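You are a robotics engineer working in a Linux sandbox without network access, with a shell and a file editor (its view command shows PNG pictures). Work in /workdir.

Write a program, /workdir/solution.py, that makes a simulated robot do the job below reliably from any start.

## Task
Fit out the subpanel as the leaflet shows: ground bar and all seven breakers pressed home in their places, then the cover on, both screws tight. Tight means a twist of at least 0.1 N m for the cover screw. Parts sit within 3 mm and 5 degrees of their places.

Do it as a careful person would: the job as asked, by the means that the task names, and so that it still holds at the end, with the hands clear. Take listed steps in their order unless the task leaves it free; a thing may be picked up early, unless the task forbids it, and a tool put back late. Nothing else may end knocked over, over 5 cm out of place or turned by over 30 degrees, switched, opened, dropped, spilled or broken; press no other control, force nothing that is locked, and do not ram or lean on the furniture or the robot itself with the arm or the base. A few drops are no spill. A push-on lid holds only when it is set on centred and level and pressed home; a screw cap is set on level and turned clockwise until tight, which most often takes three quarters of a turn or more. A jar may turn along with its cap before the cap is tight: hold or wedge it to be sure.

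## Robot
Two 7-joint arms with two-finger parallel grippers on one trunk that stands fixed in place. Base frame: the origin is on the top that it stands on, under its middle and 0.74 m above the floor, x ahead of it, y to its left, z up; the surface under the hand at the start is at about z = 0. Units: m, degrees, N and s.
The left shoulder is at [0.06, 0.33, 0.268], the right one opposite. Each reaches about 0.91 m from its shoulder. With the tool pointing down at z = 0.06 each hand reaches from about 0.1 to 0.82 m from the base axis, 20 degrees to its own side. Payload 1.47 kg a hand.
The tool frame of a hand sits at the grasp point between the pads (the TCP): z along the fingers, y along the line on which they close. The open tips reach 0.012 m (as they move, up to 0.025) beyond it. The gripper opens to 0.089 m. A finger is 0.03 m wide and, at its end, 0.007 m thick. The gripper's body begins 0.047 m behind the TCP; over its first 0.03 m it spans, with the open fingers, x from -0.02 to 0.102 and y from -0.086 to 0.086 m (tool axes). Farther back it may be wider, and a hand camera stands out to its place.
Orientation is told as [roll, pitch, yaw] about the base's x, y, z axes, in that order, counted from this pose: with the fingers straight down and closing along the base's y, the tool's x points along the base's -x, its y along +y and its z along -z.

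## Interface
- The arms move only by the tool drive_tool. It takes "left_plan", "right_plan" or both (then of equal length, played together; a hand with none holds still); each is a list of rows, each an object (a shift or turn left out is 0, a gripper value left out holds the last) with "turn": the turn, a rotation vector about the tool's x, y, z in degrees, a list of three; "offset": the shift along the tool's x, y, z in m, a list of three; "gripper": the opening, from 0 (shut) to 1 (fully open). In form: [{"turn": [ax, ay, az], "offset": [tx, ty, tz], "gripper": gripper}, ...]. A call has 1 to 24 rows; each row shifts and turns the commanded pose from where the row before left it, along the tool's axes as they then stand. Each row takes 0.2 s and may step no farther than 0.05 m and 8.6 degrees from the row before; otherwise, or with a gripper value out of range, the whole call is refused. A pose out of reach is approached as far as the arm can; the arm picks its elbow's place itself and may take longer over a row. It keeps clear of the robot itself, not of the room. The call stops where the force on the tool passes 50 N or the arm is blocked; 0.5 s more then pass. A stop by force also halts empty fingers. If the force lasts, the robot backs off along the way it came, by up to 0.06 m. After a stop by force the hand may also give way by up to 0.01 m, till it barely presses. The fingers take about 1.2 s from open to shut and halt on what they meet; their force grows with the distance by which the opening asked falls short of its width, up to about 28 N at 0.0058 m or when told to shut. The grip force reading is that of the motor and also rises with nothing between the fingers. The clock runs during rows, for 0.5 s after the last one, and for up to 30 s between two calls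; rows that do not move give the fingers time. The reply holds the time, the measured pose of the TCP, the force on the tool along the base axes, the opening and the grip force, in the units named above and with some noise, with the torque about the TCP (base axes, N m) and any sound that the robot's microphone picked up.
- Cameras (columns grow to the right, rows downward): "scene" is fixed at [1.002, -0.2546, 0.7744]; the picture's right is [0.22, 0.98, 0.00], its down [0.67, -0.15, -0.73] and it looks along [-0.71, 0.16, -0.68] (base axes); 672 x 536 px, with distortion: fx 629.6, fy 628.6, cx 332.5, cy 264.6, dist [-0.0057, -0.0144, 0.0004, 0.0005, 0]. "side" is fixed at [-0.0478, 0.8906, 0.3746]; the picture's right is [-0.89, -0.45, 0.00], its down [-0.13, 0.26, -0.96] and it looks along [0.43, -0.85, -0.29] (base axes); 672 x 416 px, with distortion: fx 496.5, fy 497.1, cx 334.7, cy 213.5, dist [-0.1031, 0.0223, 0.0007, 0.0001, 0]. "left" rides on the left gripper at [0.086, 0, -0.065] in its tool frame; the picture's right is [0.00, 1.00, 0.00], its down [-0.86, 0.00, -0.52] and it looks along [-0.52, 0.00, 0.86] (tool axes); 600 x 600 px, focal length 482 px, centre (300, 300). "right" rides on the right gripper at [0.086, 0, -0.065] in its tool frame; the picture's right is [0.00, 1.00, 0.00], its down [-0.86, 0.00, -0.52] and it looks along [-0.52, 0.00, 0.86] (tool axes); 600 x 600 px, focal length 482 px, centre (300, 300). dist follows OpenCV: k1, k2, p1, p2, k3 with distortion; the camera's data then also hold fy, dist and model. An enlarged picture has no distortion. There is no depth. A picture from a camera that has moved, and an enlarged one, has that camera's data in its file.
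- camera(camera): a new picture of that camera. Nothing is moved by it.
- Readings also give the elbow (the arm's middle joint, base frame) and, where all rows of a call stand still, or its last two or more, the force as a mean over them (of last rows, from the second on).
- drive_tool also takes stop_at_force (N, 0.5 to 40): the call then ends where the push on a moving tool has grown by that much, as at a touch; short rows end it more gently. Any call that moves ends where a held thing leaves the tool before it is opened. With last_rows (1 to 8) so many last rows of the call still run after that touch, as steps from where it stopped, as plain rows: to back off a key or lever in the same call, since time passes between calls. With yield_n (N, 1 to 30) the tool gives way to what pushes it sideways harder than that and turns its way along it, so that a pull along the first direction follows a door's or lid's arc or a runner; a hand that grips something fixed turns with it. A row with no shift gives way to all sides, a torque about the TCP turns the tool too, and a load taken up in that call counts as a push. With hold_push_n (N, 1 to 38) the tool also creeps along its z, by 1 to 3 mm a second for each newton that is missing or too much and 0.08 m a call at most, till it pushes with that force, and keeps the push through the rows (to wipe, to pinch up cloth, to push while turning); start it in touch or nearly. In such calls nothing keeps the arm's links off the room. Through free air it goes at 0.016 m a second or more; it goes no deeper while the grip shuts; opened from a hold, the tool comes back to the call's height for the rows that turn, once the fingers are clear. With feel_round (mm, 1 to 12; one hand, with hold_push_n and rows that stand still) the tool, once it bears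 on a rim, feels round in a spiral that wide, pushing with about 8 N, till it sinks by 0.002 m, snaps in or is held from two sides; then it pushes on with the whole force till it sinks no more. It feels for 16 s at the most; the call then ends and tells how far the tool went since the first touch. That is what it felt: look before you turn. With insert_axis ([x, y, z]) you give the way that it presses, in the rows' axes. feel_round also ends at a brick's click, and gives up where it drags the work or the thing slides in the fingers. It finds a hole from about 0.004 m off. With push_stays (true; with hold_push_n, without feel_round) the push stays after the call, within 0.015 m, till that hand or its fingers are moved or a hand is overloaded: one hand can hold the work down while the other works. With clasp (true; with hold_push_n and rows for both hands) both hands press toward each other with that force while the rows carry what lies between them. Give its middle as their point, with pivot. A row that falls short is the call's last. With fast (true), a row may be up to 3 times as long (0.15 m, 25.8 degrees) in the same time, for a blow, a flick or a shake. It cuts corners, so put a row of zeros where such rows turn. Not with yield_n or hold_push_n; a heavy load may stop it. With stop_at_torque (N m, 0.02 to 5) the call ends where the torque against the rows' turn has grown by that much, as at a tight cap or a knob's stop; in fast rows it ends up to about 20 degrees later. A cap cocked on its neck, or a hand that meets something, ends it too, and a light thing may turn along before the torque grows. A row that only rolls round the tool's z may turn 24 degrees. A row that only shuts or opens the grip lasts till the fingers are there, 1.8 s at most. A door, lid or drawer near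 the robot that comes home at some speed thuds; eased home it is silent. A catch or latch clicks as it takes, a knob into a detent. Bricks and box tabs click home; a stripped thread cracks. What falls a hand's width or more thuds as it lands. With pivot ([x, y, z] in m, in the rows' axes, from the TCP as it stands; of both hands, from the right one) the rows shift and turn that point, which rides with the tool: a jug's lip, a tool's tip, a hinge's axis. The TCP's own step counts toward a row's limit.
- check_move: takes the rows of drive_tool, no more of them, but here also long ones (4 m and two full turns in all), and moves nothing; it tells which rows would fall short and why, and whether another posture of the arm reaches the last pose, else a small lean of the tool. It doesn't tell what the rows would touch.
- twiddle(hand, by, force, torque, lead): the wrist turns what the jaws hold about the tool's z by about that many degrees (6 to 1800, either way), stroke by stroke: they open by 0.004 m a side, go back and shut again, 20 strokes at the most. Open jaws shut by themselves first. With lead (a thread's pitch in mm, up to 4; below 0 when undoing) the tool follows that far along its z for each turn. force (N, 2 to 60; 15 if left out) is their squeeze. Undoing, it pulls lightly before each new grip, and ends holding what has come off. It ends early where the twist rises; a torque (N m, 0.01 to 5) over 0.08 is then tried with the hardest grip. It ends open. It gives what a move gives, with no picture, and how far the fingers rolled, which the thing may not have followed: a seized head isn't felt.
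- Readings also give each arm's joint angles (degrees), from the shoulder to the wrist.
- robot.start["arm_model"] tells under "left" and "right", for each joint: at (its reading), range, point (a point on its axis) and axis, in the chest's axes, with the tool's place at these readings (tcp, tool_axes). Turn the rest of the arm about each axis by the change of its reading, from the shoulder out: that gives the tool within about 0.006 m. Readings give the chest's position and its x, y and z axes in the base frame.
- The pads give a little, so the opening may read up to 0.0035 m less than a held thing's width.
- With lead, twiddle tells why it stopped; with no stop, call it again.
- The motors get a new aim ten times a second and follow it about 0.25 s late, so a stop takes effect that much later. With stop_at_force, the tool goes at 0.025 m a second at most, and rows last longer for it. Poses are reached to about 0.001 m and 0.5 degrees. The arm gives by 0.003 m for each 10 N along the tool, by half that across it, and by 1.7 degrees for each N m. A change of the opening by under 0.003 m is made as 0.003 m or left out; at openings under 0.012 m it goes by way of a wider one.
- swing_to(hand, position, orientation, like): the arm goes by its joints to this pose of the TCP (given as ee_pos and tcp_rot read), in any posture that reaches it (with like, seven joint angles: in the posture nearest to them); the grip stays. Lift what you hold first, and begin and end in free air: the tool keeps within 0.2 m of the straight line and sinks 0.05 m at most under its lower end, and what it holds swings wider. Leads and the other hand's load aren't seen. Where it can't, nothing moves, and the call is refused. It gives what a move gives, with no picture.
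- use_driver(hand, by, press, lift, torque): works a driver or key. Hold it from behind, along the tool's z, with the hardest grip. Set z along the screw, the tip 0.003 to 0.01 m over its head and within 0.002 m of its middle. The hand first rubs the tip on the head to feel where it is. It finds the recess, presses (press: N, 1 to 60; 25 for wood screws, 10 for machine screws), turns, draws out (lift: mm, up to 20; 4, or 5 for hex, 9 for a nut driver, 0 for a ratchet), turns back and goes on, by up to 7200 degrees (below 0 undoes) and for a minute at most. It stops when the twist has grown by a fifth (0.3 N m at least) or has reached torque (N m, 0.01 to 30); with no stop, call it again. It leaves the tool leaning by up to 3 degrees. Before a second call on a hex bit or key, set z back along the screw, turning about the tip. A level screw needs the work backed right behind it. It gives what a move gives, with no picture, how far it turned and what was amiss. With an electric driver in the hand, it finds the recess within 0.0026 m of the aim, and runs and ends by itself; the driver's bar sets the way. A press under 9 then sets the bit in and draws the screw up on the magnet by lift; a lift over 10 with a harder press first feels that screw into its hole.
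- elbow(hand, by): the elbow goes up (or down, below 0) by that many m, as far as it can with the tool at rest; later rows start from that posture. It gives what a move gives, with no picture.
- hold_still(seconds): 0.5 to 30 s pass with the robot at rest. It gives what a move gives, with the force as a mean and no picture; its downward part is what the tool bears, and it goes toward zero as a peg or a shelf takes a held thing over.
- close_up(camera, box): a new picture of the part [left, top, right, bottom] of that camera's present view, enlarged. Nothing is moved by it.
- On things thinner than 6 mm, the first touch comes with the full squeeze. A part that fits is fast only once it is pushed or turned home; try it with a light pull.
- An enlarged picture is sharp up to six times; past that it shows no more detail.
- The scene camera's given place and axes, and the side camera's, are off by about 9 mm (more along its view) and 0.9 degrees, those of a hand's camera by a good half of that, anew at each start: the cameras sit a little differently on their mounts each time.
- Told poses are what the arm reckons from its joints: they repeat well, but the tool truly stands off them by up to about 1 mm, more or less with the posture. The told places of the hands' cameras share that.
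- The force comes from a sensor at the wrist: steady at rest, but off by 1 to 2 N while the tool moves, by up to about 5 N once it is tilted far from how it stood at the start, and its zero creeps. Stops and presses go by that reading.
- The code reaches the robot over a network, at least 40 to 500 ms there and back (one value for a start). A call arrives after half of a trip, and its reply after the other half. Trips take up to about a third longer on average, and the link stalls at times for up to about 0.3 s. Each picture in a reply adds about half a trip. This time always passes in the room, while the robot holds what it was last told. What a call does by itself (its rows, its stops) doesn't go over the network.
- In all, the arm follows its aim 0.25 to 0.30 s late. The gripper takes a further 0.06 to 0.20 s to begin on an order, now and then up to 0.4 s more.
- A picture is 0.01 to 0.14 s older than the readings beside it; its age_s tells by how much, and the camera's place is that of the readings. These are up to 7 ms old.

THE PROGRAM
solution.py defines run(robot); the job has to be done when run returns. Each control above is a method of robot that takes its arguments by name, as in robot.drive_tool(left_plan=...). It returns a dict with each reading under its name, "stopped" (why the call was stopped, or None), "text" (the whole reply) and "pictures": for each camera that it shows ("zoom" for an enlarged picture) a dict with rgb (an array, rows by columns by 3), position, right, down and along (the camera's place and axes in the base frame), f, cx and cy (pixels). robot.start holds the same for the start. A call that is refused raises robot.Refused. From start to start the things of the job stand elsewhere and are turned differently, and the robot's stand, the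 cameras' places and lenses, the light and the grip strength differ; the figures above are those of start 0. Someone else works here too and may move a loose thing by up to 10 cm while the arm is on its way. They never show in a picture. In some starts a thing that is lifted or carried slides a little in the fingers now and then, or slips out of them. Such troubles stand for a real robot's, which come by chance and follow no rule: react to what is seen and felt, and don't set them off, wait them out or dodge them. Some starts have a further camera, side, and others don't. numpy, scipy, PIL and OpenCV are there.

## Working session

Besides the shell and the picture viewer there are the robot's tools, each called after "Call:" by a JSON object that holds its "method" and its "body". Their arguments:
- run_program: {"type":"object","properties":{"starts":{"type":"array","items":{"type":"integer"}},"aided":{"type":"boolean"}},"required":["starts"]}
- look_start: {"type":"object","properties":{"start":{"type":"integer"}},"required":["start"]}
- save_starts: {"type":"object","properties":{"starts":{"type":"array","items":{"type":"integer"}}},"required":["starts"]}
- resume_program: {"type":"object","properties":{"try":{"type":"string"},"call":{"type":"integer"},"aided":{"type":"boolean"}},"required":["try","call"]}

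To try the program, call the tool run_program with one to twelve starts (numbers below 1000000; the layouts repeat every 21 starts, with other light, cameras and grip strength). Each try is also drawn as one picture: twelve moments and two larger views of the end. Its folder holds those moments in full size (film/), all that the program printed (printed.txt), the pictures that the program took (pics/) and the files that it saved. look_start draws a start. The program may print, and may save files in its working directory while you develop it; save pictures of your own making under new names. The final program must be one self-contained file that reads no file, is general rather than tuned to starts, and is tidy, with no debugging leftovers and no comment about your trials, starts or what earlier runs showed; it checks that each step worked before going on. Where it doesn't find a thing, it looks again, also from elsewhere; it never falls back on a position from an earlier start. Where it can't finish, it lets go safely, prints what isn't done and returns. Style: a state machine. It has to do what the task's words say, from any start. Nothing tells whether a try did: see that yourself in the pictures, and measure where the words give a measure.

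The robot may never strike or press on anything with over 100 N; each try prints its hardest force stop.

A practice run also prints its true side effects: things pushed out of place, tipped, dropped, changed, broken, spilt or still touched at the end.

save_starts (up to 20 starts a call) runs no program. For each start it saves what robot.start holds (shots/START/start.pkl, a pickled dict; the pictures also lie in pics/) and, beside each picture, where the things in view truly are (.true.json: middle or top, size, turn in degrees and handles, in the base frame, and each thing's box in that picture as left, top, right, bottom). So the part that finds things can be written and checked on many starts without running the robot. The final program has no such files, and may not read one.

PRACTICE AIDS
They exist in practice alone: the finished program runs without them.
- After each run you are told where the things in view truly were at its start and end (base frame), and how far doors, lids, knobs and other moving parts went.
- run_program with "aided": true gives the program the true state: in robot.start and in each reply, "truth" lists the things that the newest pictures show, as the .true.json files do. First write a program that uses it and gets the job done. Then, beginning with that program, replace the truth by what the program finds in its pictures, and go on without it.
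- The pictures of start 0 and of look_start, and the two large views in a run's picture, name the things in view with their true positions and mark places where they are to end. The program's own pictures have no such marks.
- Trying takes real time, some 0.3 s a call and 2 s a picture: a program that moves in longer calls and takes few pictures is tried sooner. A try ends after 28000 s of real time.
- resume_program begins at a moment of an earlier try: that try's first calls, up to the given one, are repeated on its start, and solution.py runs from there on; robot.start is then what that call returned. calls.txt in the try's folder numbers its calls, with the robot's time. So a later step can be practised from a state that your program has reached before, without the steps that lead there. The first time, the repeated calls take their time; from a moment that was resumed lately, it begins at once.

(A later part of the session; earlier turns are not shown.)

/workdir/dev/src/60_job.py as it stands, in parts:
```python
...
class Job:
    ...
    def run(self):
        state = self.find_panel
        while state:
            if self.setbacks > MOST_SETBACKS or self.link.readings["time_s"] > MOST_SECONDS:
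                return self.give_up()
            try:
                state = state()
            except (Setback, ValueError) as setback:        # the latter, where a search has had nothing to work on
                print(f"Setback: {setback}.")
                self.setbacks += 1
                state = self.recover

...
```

Call:
{"method": "run_program", "body": {"starts": [126,129,131,136,140,141,142,145]}}

```text
start 126: the program ran to its end; ended at 2046 s after 1122 calls; force stops 0; side effects: none; picture: runs/047_start126/film.png
truly, at the start (base frame, m): steel cover middle [0.38, -0.362, 0.011], turned -92.0 degrees; red double breaker middle [0.446, 0.112, 0.027], turned -174.0 degrees; yellow breaker middle [0.346, 0.17, 0.013], turned -94.0 degrees; yellow breaker middle [0.121, 0.165, 0.013], turned 101.0 degrees; blue breaker middle [0.097, -0.103, 0.013], turned 48.0 degrees; green breaker middle [0.222, 0.183, 0.013], turned -159.0 degrees; yellow breaker middle [0.221, 0.288, 0.035], turned -74.0 degrees; blue breaker middle [0.213, 0.381, 0.013], turned -139.0 degrees; ground bar middle [0.342, 0.304, 0.006], turned 69.0 degrees; cover screw middle [0.475, 0.036, 0.004], turned -5.0 degrees; cover screw middle [0.261, 0.107, 0.004], turned 39.0 degrees; subpanel leaflet middle [0.6, -0.035, 0.133], turned -91.0 degrees; subpanel screwdriver middle [0.215, -0.126, 0.015], turned -76.0 degrees; screw block middle [0.208, 0.068, 0.007], turned -90.0 degrees
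truly, at the end (base frame, m): steel cover middle [0.345, -0.06, 0.069], turned -90.0 degrees; red double breaker middle [0.345, 0.024, 0.047], turned -90.0 degrees; yellow breaker middle [0.345, -0.018, 0.047], turned -90.0 degrees; yellow breaker middle [0.345, -0.13, 0.047], turned -90.0 degrees; blue breaker middle [0.345, -0.074, 0.047], turned -90.0 degrees; green breaker middle [0.345, -0.102, 0.047], turned -90.0 degrees; yellow breaker middle [0.345, -0.046, 0.047], turned -90.0 degrees; blue breaker middle [0.345, -0.158, 0.047], turned -90.0 degrees; ground bar middle [0.283, -0.06, 0.038], turned 90.0 degrees; cover screw middle [0.276, 0.065, 0.052], turned 78.0 degrees; cover screw middle [0.414, -0.184, 0.052], turned -11.0 degrees; blue handwheel middle [0.31, -0.537, 0.01], turned -90.0 degrees; red handwheel middle [0.24, -0.537, 0.01], turned -90.0 degrees; red handwheel middle [0.38, -0.537, 0.01], turned -90.0 degrees; bonnet nut middle [0.31, -0.607, 0.008], turned -90.0 degrees; bonnet nut middle [0.24, -0.607, 0.008], turned -90.0 degrees
The subpanel is fitted out.

start 129: the program ran to its end; ended at 1925 s after 1000 calls; force stops 0; side effects: none; picture: runs/047_start129/film.png
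truly, at the start (base frame, m): steel cover middle [0.304, -0.36, 0.011], turned 173.0 degrees; red double breaker middle [0.467, 0.085, 0.027], turned 51.0 degrees; yellow breaker middle [0.238, 0.171, 0.013], turned 6.0 degrees; yellow breaker middle [0.466, 0.163, 0.013], turned -168.0 degrees; blue breaker middle [0.116, 0.006, 0.013], turned 98.0 degrees; green breaker middle [0.483, -0.019, 0.013], turned -90.0 degrees; yellow breaker middle [0.225, 0.302, 0.013], turned -178.0 degrees; blue breaker middle [0.333, 0.343, 0.013], turned -38.0 degrees; ground bar middle [0.504, 0.28, 0.006], turned 115.0 degrees; cover screw middle [0.021, 0.077, 0.004], turned 174.0 degrees; cover screw middle [0.39, 0.209, 0.004], turned 33.0 degrees; subpanel leaflet middle [0.624, -0.06, 0.133], turned -90.0 degrees; subpanel screwdriver middle [0.215, -0.103, 0.015], turned -96.0 degrees; screw block middle [0.208, 0.068, 0.007], turned -90.0 degrees
truly, at the end (base frame, m): steel cover middle [0.345, -0.06, 0.069], turned -90.0 degrees; red double breaker middle [0.345, 0.024, 0.047], turned -90.0 degrees; yellow breaker middle [0.345, -0.018, 0.047], turned -90.0 degrees; yellow breaker middle [0.345, -0.046, 0.047], turned -90.0 degrees; blue breaker middle [0.345, -0.158, 0.047], turned -90.0 degrees; green breaker middle [0.345, -0.102, 0.047], turned -90.0 degrees; yellow breaker middle [0.345, -0.13, 0.047], turned -90.0 degrees; blue breaker middle [0.345, -0.074, 0.047], turned -90.0 degrees; ground bar middle [0.283, -0.06, 0.038], turned 90.0 degrees; cover screw middle [0.413, -0.185, 0.052], turned 97.0 degrees; cover screw middle [0.277, 0.064, 0.052], turned -136.0 degrees; blue handwheel middle [0.31, -0.537, 0.01], turned -90.0 degrees; red handwheel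 middle [0.24, -0.537, 0.01], turned -90.0 degrees; red handwheel middle [0.38, -0.537, 0.01], turned -90.0 degrees; bonnet nut middle [0.31, -0.607, 0.008], turned -90.0 degrees; bonnet nut middle [0.24, -0.607, 0.008], turned -90.0 degrees
The subpanel is fitted out.

start 131: the program ran to its end; ended at 2360 s after 1093 calls; force stops 0; side effects: none; picture: runs/047_start131/film.png
truly, at the start (base frame, m): steel cover middle [0.315, 0.126, 0.011], turned 16.0 degrees; red double breaker middle [0.489, 0.715, 0.027], turned 177.0 degrees; yellow breaker middle [0.071, 0.714, 0.013], turned -52.0 degrees; yellow breaker middle [0.226, 0.746, 0.013], turned 45.0 degrees; blue breaker middle [0.369, 0.698, 0.013], turned 177.0 degrees; green breaker middle [0.424, 0.85, 0.013], turned -18.0 degrees; yellow breaker middle [0.415, 0.608, 0.035], turned 69.0 degrees; blue breaker middle [0.11, 0.54, 0.013], turned 116.0 degrees; ground bar middle [0.472, 0.491, 0.006], turned -132.0 degrees; cover screw middle [0.281, 0.275, 0.004], turned 59.0 degrees; cover screw middle [0.346, 0.821, 0.004], turned 16.0 degrees; red handwheel middle [0.38, -0.037, 0.01], turned -90.0 degrees; blue handwheel middle [0.45, -0.037, 0.01], turned -90.0 degrees; blue handwheel middle [0.31, -0.037, 0.01], turned -90.0 degrees; bonnet nut middle [0.38, -0.107, 0.008], turned -90.0 degrees; bonnet nut middle [0.45, -0.107, 0.008], turned -90.0 degrees
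truly, at the end (base frame, m): steel cover middle [0.345, 0.439, 0.069], turned -90.0 degrees; red double breaker middle [0.345, 0.524, 0.047], turned -90.0 degrees; yellow breaker middle [0.345, 0.454, 0.047], turned -90.0 degrees; yellow breaker middle [0.345, 0.37, 0.047], turned -90.0 degrees; blue breaker middle [0.345, 0.426, 0.047], turned -90.0 degrees; green breaker middle [0.345, 0.398, 0.047], turned -90.0 degrees; yellow breaker middle [0.345, 0.482, 0.047], turned -90.0 degrees; blue breaker middle [0.345, 0.342, 0.047], turned -90.0 degrees; cover screw middle [0.413, 0.316, 0.052], turned 172.0 degrees; cover screw middle [0.276, 0.565, 0.052], turned -71.0 degrees; water manifold middle [0.331, -0.44, 0.039], turned -90.0 degrees; screw block middle [0.208, 0.568, 0.007], turned -90.0 degrees; subpanel screwdriver middle [0.207, 0.378, 0.015], turned -90.0 degrees; manifold leaflet middle [0.614, -0.44, 0.133], turned -90.0 degrees; subpanel leaflet middle [0.624, 0.44, 0.133], turned -90.0 degrees
The subpanel is fitted out.

start 136: the program ran to its end; ended at 2260 s after 1052 calls; force stops 0; side effects: none; picture: runs/047_start136/film.png
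truly, at the start (base frame, m): steel cover middle [0.38, -0.3, 0.011], turned -172.0 degrees; red double breaker middle [0.588, 0.343, 0.027], turned 63.0 degrees; yellow breaker middle [0.13, 0.036, 0.013], turned -89.0 degrees; yellow breaker middle [0.213, 0.372, 0.013], turned -147.0 degrees; blue breaker middle [0.446, 0.347, 0.013], turned -97.0 degrees; green breaker middle [0.092, 0.193, 0.013], turned 71.0 degrees; yellow breaker middle [0.221, 0.26, 0.013], turned 22.0 degrees; blue breaker middle [0.357, 0.464, 0.013], turned 1.0 degrees; ground bar middle [0.315, 0.326, 0.006], turned 79.0 degrees; cover screw middle [0.136, 0.108, 0.004], turned -101.0 degrees; cover screw middle [0.368, 0.362, 0.004], turned 119.0 degrees; subpanel leaflet middle [0.615, 0.049, 0.133], turned -91.0 degrees; rubber mallet middle [0.81, -0.42, 0.169], turned 90.0 degrees; subpanel screwdriver middle [0.22, -0.046, 0.015], turned -88.0 degrees
truly, at the end (base frame, m): steel cover middle [0.345, 0.041, 0.069], turned -90.0 degrees; red double breaker middle [0.345, 0.124, 0.047], turned -90.0 degrees; yellow breaker middle [0.345, 0.082, 0.047], turned -90.0 degrees; yellow breaker middle [0.345, 0.054, 0.047], turned -90.0 degrees; blue breaker middle [0.345, 0.026, 0.047], turned -90.0 degrees; green breaker middle [0.345, -0.002, 0.047], turned -90.0 degrees; yellow breaker middle [0.345, -0.03, 0.047], turned -90.0 degrees; blue breaker middle [0.345, -0.058, 0.047], turned -90.0 degrees; ground bar middle [0.283, 0.04, 0.038], turned 90.0 degrees; cover screw middle [0.276, 0.165, 0.052], turned -180.0 degrees; cover screw middle [0.413, -0.085, 0.052], turned 132.0 degrees; valve cartridge middle [0.315, -0.582, 0.028], turned -90.0 degrees; valve cartridge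 middle [0.255, -0.582, 0.028], turned -90.0 degrees; valve cartridge middle [0.375, -0.582, 0.028], turned -90.0 degrees; bonnet nut middle [0.31, -0.507, 0.008], turned -90.0 degrees; cartridge block middle [0.345, -0.582, 0.007], turned -90.0 degrees
The subpanel is fitted out.

start 140: the program ran to its end; ended at 1758 s after 1026 calls; force stops 0; side effects: none; picture: runs/047_start140/film.png
truly, at the start (base frame, m): steel cover middle [0.436, -0.387, 0.011], turned 0.0 degrees; red double breaker middle [0.469, 0.221, 0.027], turned 12.0 degrees; yellow breaker middle [0.1, -0.106, 0.013], turned -41.0 degrees; yellow breaker middle [0.033, 0.16, 0.013], turned -160.0 degrees; blue breaker middle [0.108, 0.052, 0.013], turned 128.0 degrees; green breaker middle [0.377, 0.319, 0.013], turned -77.0 degrees; yellow breaker middle [0.578, 0.242, 0.013], turned -87.0 degrees; blue breaker middle [0.342, 0.167, 0.013], turned 11.0 degrees; ground bar middle [0.205, 0.322, 0.006], turned -29.0 degrees; cover screw middle [0.279, 0.282, 0.004], turned -164.0 degrees; cover screw middle [0.233, 0.216, 0.004], turned -173.0 degrees; subpanel leaflet middle [0.592, -0.051, 0.133], turned -96.0 degrees; subpanel screwdriver middle [0.215, -0.148, 0.015], turned -84.0 degrees; screw block middle [0.208, 0.068, 0.007], turned -90.0 degrees
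truly, at the end (base frame, m): steel cover middle [0.345, -0.06, 0.069], turned -90.0 degrees; red double breaker middle [0.345, 0.024, 0.047], turned -90.0 degrees; yellow breaker middle [0.345, -0.13, 0.047], turned -90.0 degrees; yellow breaker middle [0.345, -0.046, 0.047], turned -90.0 degrees; blue breaker middle [0.345, -0.158, 0.047], turned -90.0 degrees; green breaker middle [0.345, -0.102, 0.047], turned -90.0 degrees; yellow breaker middle [0.345, -0.018, 0.047], turned -90.0 degrees; blue breaker middle [0.345, -0.074, 0.047], turned -90.0 degrees; ground bar middle [0.283, -0.06, 0.038], turned -90.0 degrees; cover screw middle [0.277, 0.065, 0.052], turned -175.0 degrees; cover screw middle [0.414, -0.184, 0.052], turned 6.0 degrees; blue handwheel middle [0.31, -0.537, 0.01], turned -90.0 degrees; red handwheel middle [0.24, -0.537, 0.01], turned -90.0 degrees; red handwheel middle [0.38, -0.537, 0.01], turned -90.0 degrees; bonnet nut middle [0.31, -0.607, 0.008], turned -90.0 degrees; bonnet nut middle [0.24, -0.607, 0.008], turned -90.0 degrees
The subpanel is fitted out.

start 141: the program ran to its end; ended at 1056 s after 548 calls; force stops 0; side effects: mf wheel0 tipped; mf wheel0 was pushed out of place; picture: runs/047_start141/film.png
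truly, at the start (base frame, m): steel cover middle [0.272, 0.132, 0.011], turned -10.0 degrees; red double breaker middle [0.644, 0.8, 0.027], turned 168.0 degrees; yellow breaker middle [0.384, 0.843, 0.013], turned 8.0 degrees; yellow breaker middle [0.214, 0.668, 0.013], turned 151.0 degrees; blue breaker middle [0.129, 0.808, 0.013], turned 98.0 degrees; green breaker middle [0.326, 0.665, 0.013], turned 105.0 degrees; yellow breaker middle [0.243, 0.804, 0.013], turned 77.0 degrees; blue breaker middle [0.113, 0.459, 0.013], turned 104.0 degrees; ground bar middle [0.432, 0.692, 0.006], turned -84.0 degrees; cover screw middle [0.322, 0.782, 0.004], turned 41.0 degrees; red handwheel middle [0.38, -0.037, 0.01], turned -90.0 degrees; blue handwheel middle [0.45, -0.037, 0.01], turned -90.0 degrees; blue handwheel middle [0.31, -0.037, 0.01], turned -90.0 degrees; bonnet nut middle [0.38, -0.107, 0.008], turned -90.0 degrees; bonnet nut middle [0.45, -0.107, 0.008], turned -90.0 degrees; bonnet nut middle [0.31, -0.107, 0.008], turned -90.0 degrees
truly, at the end (base frame, m): steel cover middle [0.272, 0.132, 0.011], turned -10.0 degrees; red double breaker middle [0.345, 0.524, 0.047], turned -90.0 degrees; yellow breaker middle [0.345, 0.454, 0.047], turned -89.0 degrees; yellow breaker middle [0.345, 0.482, 0.047], turned -90.0 degrees; blue breaker middle [0.345, 0.426, 0.047], turned -90.0 degrees; green breaker middle [0.182, -0.087, 0.013], turned -108.0 degrees; yellow breaker middle [0.243, 0.804, 0.013], turned 77.0 degrees; blue breaker middle [0.113, 0.459, 0.013], turned 104.0 degrees; ground bar middle [0.283, 0.44, 0.038], turned -90.0 degrees; cover screw middle [0.322, 0.782, 0.004], turned 41.0 degrees; bonnet nut middle [0.24, -0.107, 0.008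], turned -90.0 degrees; valve cartridge middle [0.255, -0.182, 0.028], turned -90.0 degrees; red handwheel middle [0.256, -0.056, 0.013], turned 173.0 degrees; valve cartridge middle [0.315, -0.182, 0.028], turned -90.0 degrees; bonnet nut middle [0.31, -0.107, 0.008], turned -90.0 degrees; blue handwheel middle [0.31, -0.037, 0.01], turned -90.0 degrees
dev stop

start 142: the program ran to its end; ended at 2014 s after 1045 calls; force stops 0; side effects: none; picture: runs/047_start142/film.png
truly, at the start (base frame, m): steel cover middle [0.368, -0.087, 0.011], turned 4.0 degrees; red double breaker middle [0.053, 0.439, 0.027], turned 71.0 degrees; yellow breaker middle [0.159, 0.53, 0.013], turned -19.0 degrees; yellow breaker middle [0.397, 0.512, 0.013], turned -156.0 degrees; blue breaker middle [0.283, 0.637, 0.013], turned -17.0 degrees; green breaker middle [0.295, 0.516, 0.013], turned -166.0 degrees; yellow breaker middle [0.07, 0.651, 0.013], turned -78.0 degrees; blue breaker middle [0.223, 0.41, 0.013], turned -29.0 degrees; ground bar middle [0.526, 0.622, 0.006], turned 149.0 degrees; cover screw middle [0.409, 0.329, 0.004], turned 175.0 degrees; cover screw middle [0.145, 0.238, 0.004], turned 159.0 degrees; subpanel leaflet middle [0.574, 0.24, 0.133], turned -90.0 degrees; rubber mallet middle [0.76, -0.22, 0.169], turned 90.0 degrees; subpanel screwdriver middle [0.159, 0.099, 0.015], turned -83.0 degrees; blue handwheel middle [0.4, -0.237, 0.01], turned -90.0 degrees; red handwheel middle [0.33, -0.237, 0.01], turned -90.0 degrees
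truly, at the end (base frame, m): steel cover middle [0.296, 0.24, 0.069], turned -90.0 degrees; red double breaker middle [0.295, 0.324, 0.047], turned -90.0 degrees; yellow breaker middle [0.295, 0.17, 0.047], turned -90.0 degrees; yellow breaker middle [0.295, 0.254, 0.047], turned -90.0 degrees; blue breaker middle [0.295, 0.226, 0.047], turned -90.0 degrees; green breaker middle [0.295, 0.198, 0.047], turned -90.0 degrees; yellow breaker middle [0.295, 0.282, 0.047], turned -90.0 degrees; blue breaker middle [0.295, 0.142, 0.047], turned -90.0 degrees; ground bar middle [0.233, 0.24, 0.038], turned 90.0 degrees; cover screw middle [0.227, 0.364, 0.052], turned -55.0 degrees; cover screw middle [0.363, 0.116, 0.052], turned -82.0 degrees; water manifold middle [0.281, -0.64, 0.039], turned -90.0 degrees; valve cartridge middle [0.325, -0.382, 0.028], turned -90.0 degrees; valve cartridge middle [0.265, -0.382, 0.028], turned -90.0 degrees; valve cartridge middle [0.385, -0.382, 0.028], turned -90.0 degrees; valve cartridge middle [0.205, -0.382, 0.028], turned -90.0 degrees
The subpanel is fitted out.

start 145: the program ran to its end; ended at 1996 s after 1131 calls; force stops 0; side effects: none; picture: runs/047_start145/film.png
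truly, at the start (base frame, m): steel cover middle [0.299, -0.177, 0.011], turned -4.0 degrees; red double breaker middle [0.463, 0.225, 0.027], turned 93.0 degrees; yellow breaker middle [0.399, 0.579, 0.013], turned -171.0 degrees; yellow breaker middle [0.291, 0.383, 0.013], turned 139.0 degrees; blue breaker middle [0.407, 0.401, 0.013], turned 65.0 degrees; green breaker middle [0.127, 0.461, 0.013], turned 141.0 degrees; yellow breaker middle [0.277, 0.567, 0.013], turned 132.0 degrees; blue breaker middle [0.582, 0.501, 0.013], turned 132.0 degrees; ground bar middle [0.486, 0.531, 0.006], turned -98.0 degrees; cover screw middle [0.432, 0.318, 0.004], turned -1.0 degrees; cover screw middle [0.167, 0.55, 0.004], turned 48.0 degrees; subpanel leaflet middle [0.62, 0.129, 0.133], turned -90.0 degrees; subpanel screwdriver middle [0.178, 0.099, 0.015], turned -102.0 degrees; screw block middle [0.208, 0.268, 0.007], turned -90.0 degrees
truly, at the end (base frame, m): steel cover middle [0.345, 0.14, 0.069], turned -90.0 degrees; red double breaker middle [0.345, 0.224, 0.047], turned -90.0 degrees; yellow breaker middle [0.345, 0.154, 0.047], turned -90.0 degrees; yellow breaker middle [0.345, 0.07, 0.047], turned -90.0 degrees; blue breaker middle [0.345, 0.042, 0.047], turned -90.0 degrees; green breaker middle [0.345, 0.098, 0.047], turned -90.0 degrees; yellow breaker middle [0.345, 0.182, 0.047], turned -90.0 degrees; blue breaker middle [0.345, 0.126, 0.047], turned -90.0 degrees; ground bar middle [0.283, 0.14, 0.038], turned 90.0 degrees; cover screw middle [0.276, 0.264, 0.052], turned 76.0 degrees; cover screw middle [0.413, 0.016, 0.052], turned 120.0 degrees; valve cartridge middle [0.315, -0.482, 0.028], turned -90.0 degrees; valve cartridge middle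 [0.255, -0.482, 0.028], turned -90.0 degrees; valve cartridge middle [0.375, -0.482, 0.028], turned -90.0 degrees; cartridge block middle [0.345, -0.482, 0.007], turned -90.0 degrees; valve cartridge middle [0.435, -0.482, 0.028], turned -90.0 degrees
The subpanel is fitted out.
```

```bash
cd /workdir; for n in 126 129 131 136 140 141 142 145; do echo "== $n"; grep "^>>" runs/047_start$n/log.txt | sed 's/^>> //; s/Setback: //; s/^Done: \(.\{3\}\).*\./[\1]/' | cut -c1-90 | uniq -c | tr '\n' ' '; echo; done
```

```text
== 126
      1 [gro]       1 the red breaker does not lie as it did.       1 [red]       2 [yel]       1 [blu]       1 [gre]       1 [yel]       1 [blu]       1 [cov]       1 [nea]       1 [far]       1 [nea]       1 the screw does not go down.       1 the right hand was stopped: stopped in row 1 (right hand): the force on the tool changed b       1 [far]       1 [scr]       1 The subpanel is fitted out. 
== 129
      1 [gro]       1 [red]       2 [yel]       1 [blu]       1 [gre]       1 [yel]       1 [blu]       1 [cov]       1 [nea]       1 the right hand has missed the screw and closed to 0 mm.       1 [far]       1 [nea]       1 [far]       1 [scr]       1 The subpanel is fitted out. 
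== 131
      1 [gro]       1 the left hand was stopped: stopped in row 3 (left hand): the held thing left the tool; the       1 [red]       2 [yel]       1 the left arm was stopped on its way: stopped (left hand): the held thing left the tool; th       1 [blu]       1 [gre]       1 [yel]       1 [blu]       1 [cov]       1 [nea]       1 [far]       1 [nea]       1 the screw does not go down.       1 [far]       2 the screwdriver has shifted in the left hand.       1 [scr]       1 The subpanel is fitted out. 
== 136
      1 [gro]       1 the left hand was stopped: stopped in row 3 (left hand): the held thing left the tool; the       1 [red]       2 [yel]       1 [blu]       1 [gre]       1 [yel]       1 [blu]       1 [cov]       1 [nea]       1 the screw is not where it was seen.       1 [far]       1 the screw is tight, but it does not seem to be down.       1 [nea]       2 the screw does not go down.       1 the screwdriver is not held as it seems.       1 the screwdriver has shifted in the right hand.       1 [far]       1 [scr]       1 The subpanel is fitted out. 
== 140
      1 [gro]       1 [red]       1 something is in the way of the left hand.       2 [yel]       1 [blu]       1 [gre]       1 the left arm finds no free way.       1 [yel]       1 [blu]       1 [cov]       1 [nea]       1 [far]       1 [nea]       1 [far]       1 [scr]       1 The subpanel is fitted out. 
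== 141
      1 [gro]       1 [red]       1 [yel]       1 the left arm was stopped on its way: stopped (left hand): the held thing left the tool; th       1 [yel]       1 the left arm was stopped on its way: stopped (left hand): the held thing left the tool; th       1 [blu]       1 the left arm was stopped on its way: stopped (left hand): the held thing left the tool; th      14 there is no way to pick up the green breaker. 
== 142
      1 [gro]       1 [red]       2 [yel]       1 [blu]       1 [gre]       1 [yel]       1 [blu]       1 [cov]       1 [nea]       1 [far]       1 [nea]       1 [far]       1 [scr]       1 The subpanel is fitted out. 
== 145
      1 [gro]       1 [red]       2 [yel]       1 [blu]       1 [gre]       1 [yel]       1 [blu]       1 [cov]       1 [nea]       1 the screw is not where it was seen.       1 [far]       1 [nea]       1 [far]       1 [scr]       1 The subpanel is fitted out. 
```

```bash
cd /workdir; cat dev/lg.sh; grep -n "^>>" runs/047_start141/log.txt | head -30; wc -l runs/047_start141/log.txt; ls runs/047_start141
```

```text
#!/bin/bash
# lg.sh run [from-regex] : compact log
sed -n "/${2:-^choose}/,\$p" /workdir/runs/$1/log.txt | grep -v "fit locate_load\|fit confirm\|fit find\|fit refresh\|^   line\|^recover\|^choose\|^inspect" | sed 's/the commanded pose.*//; s/the force on the tool changed by as much as was asked/force/; s/drive_tool//; s/ cpu .*//' | cut -c1-190
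97:>> Done: ground bar on its holder.
155:>> Done: red breaker in slots 1 and 2.
215:>> Done: yellow breaker in slot 3.
232:>> Setback: the left arm was stopped on its way: stopped (left hand): the held thing left the tool; the commanded pose is now the measured one.
311:>> Done: yellow breaker in slot 4.
327:>> Setback: the left arm was stopped on its way: stopped (left hand): the held thing left the tool; the commanded pose is now the measured one.
396:>> Done: blue breaker in slot 5.
413:>> Setback: the left arm was stopped on its way: stopped (left hand): the held thing left the tool; the commanded pose is now the measured one.
431:>> Setback: there is no way to pick up the green breaker.
439:>> Setback: there is no way to pick up the green breaker.
447:>> Setback: there is no way to pick up the green breaker.
455:>> Setback: there is no way to pick up the green breaker.
463:>> Setback: there is no way to pick up the green breaker.
471:>> Setback: there is no way to pick up the green breaker.
479:>> Setback: there is no way to pick up the green breaker.
487:>> Setback: there is no way to pick up the green breaker.
495:>> Setback: there is no way to pick up the green breaker.
503:>> Setback: there is no way to pick up the green breaker.
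511:>> Setback: there is no way to pick up the green breaker.
521:>> Setback: there is no way to pick up the green breaker.
529:>> Setback: there is no way to pick up the green breaker.
539:>> Setback: there is no way to pick up the green breaker.
540 runs/047_start141/log.txt
calls.txt
film
film.png
log.txt
pics
printed.txt
snap.pkl
solution.py
start.pkl
trace.pkl
```

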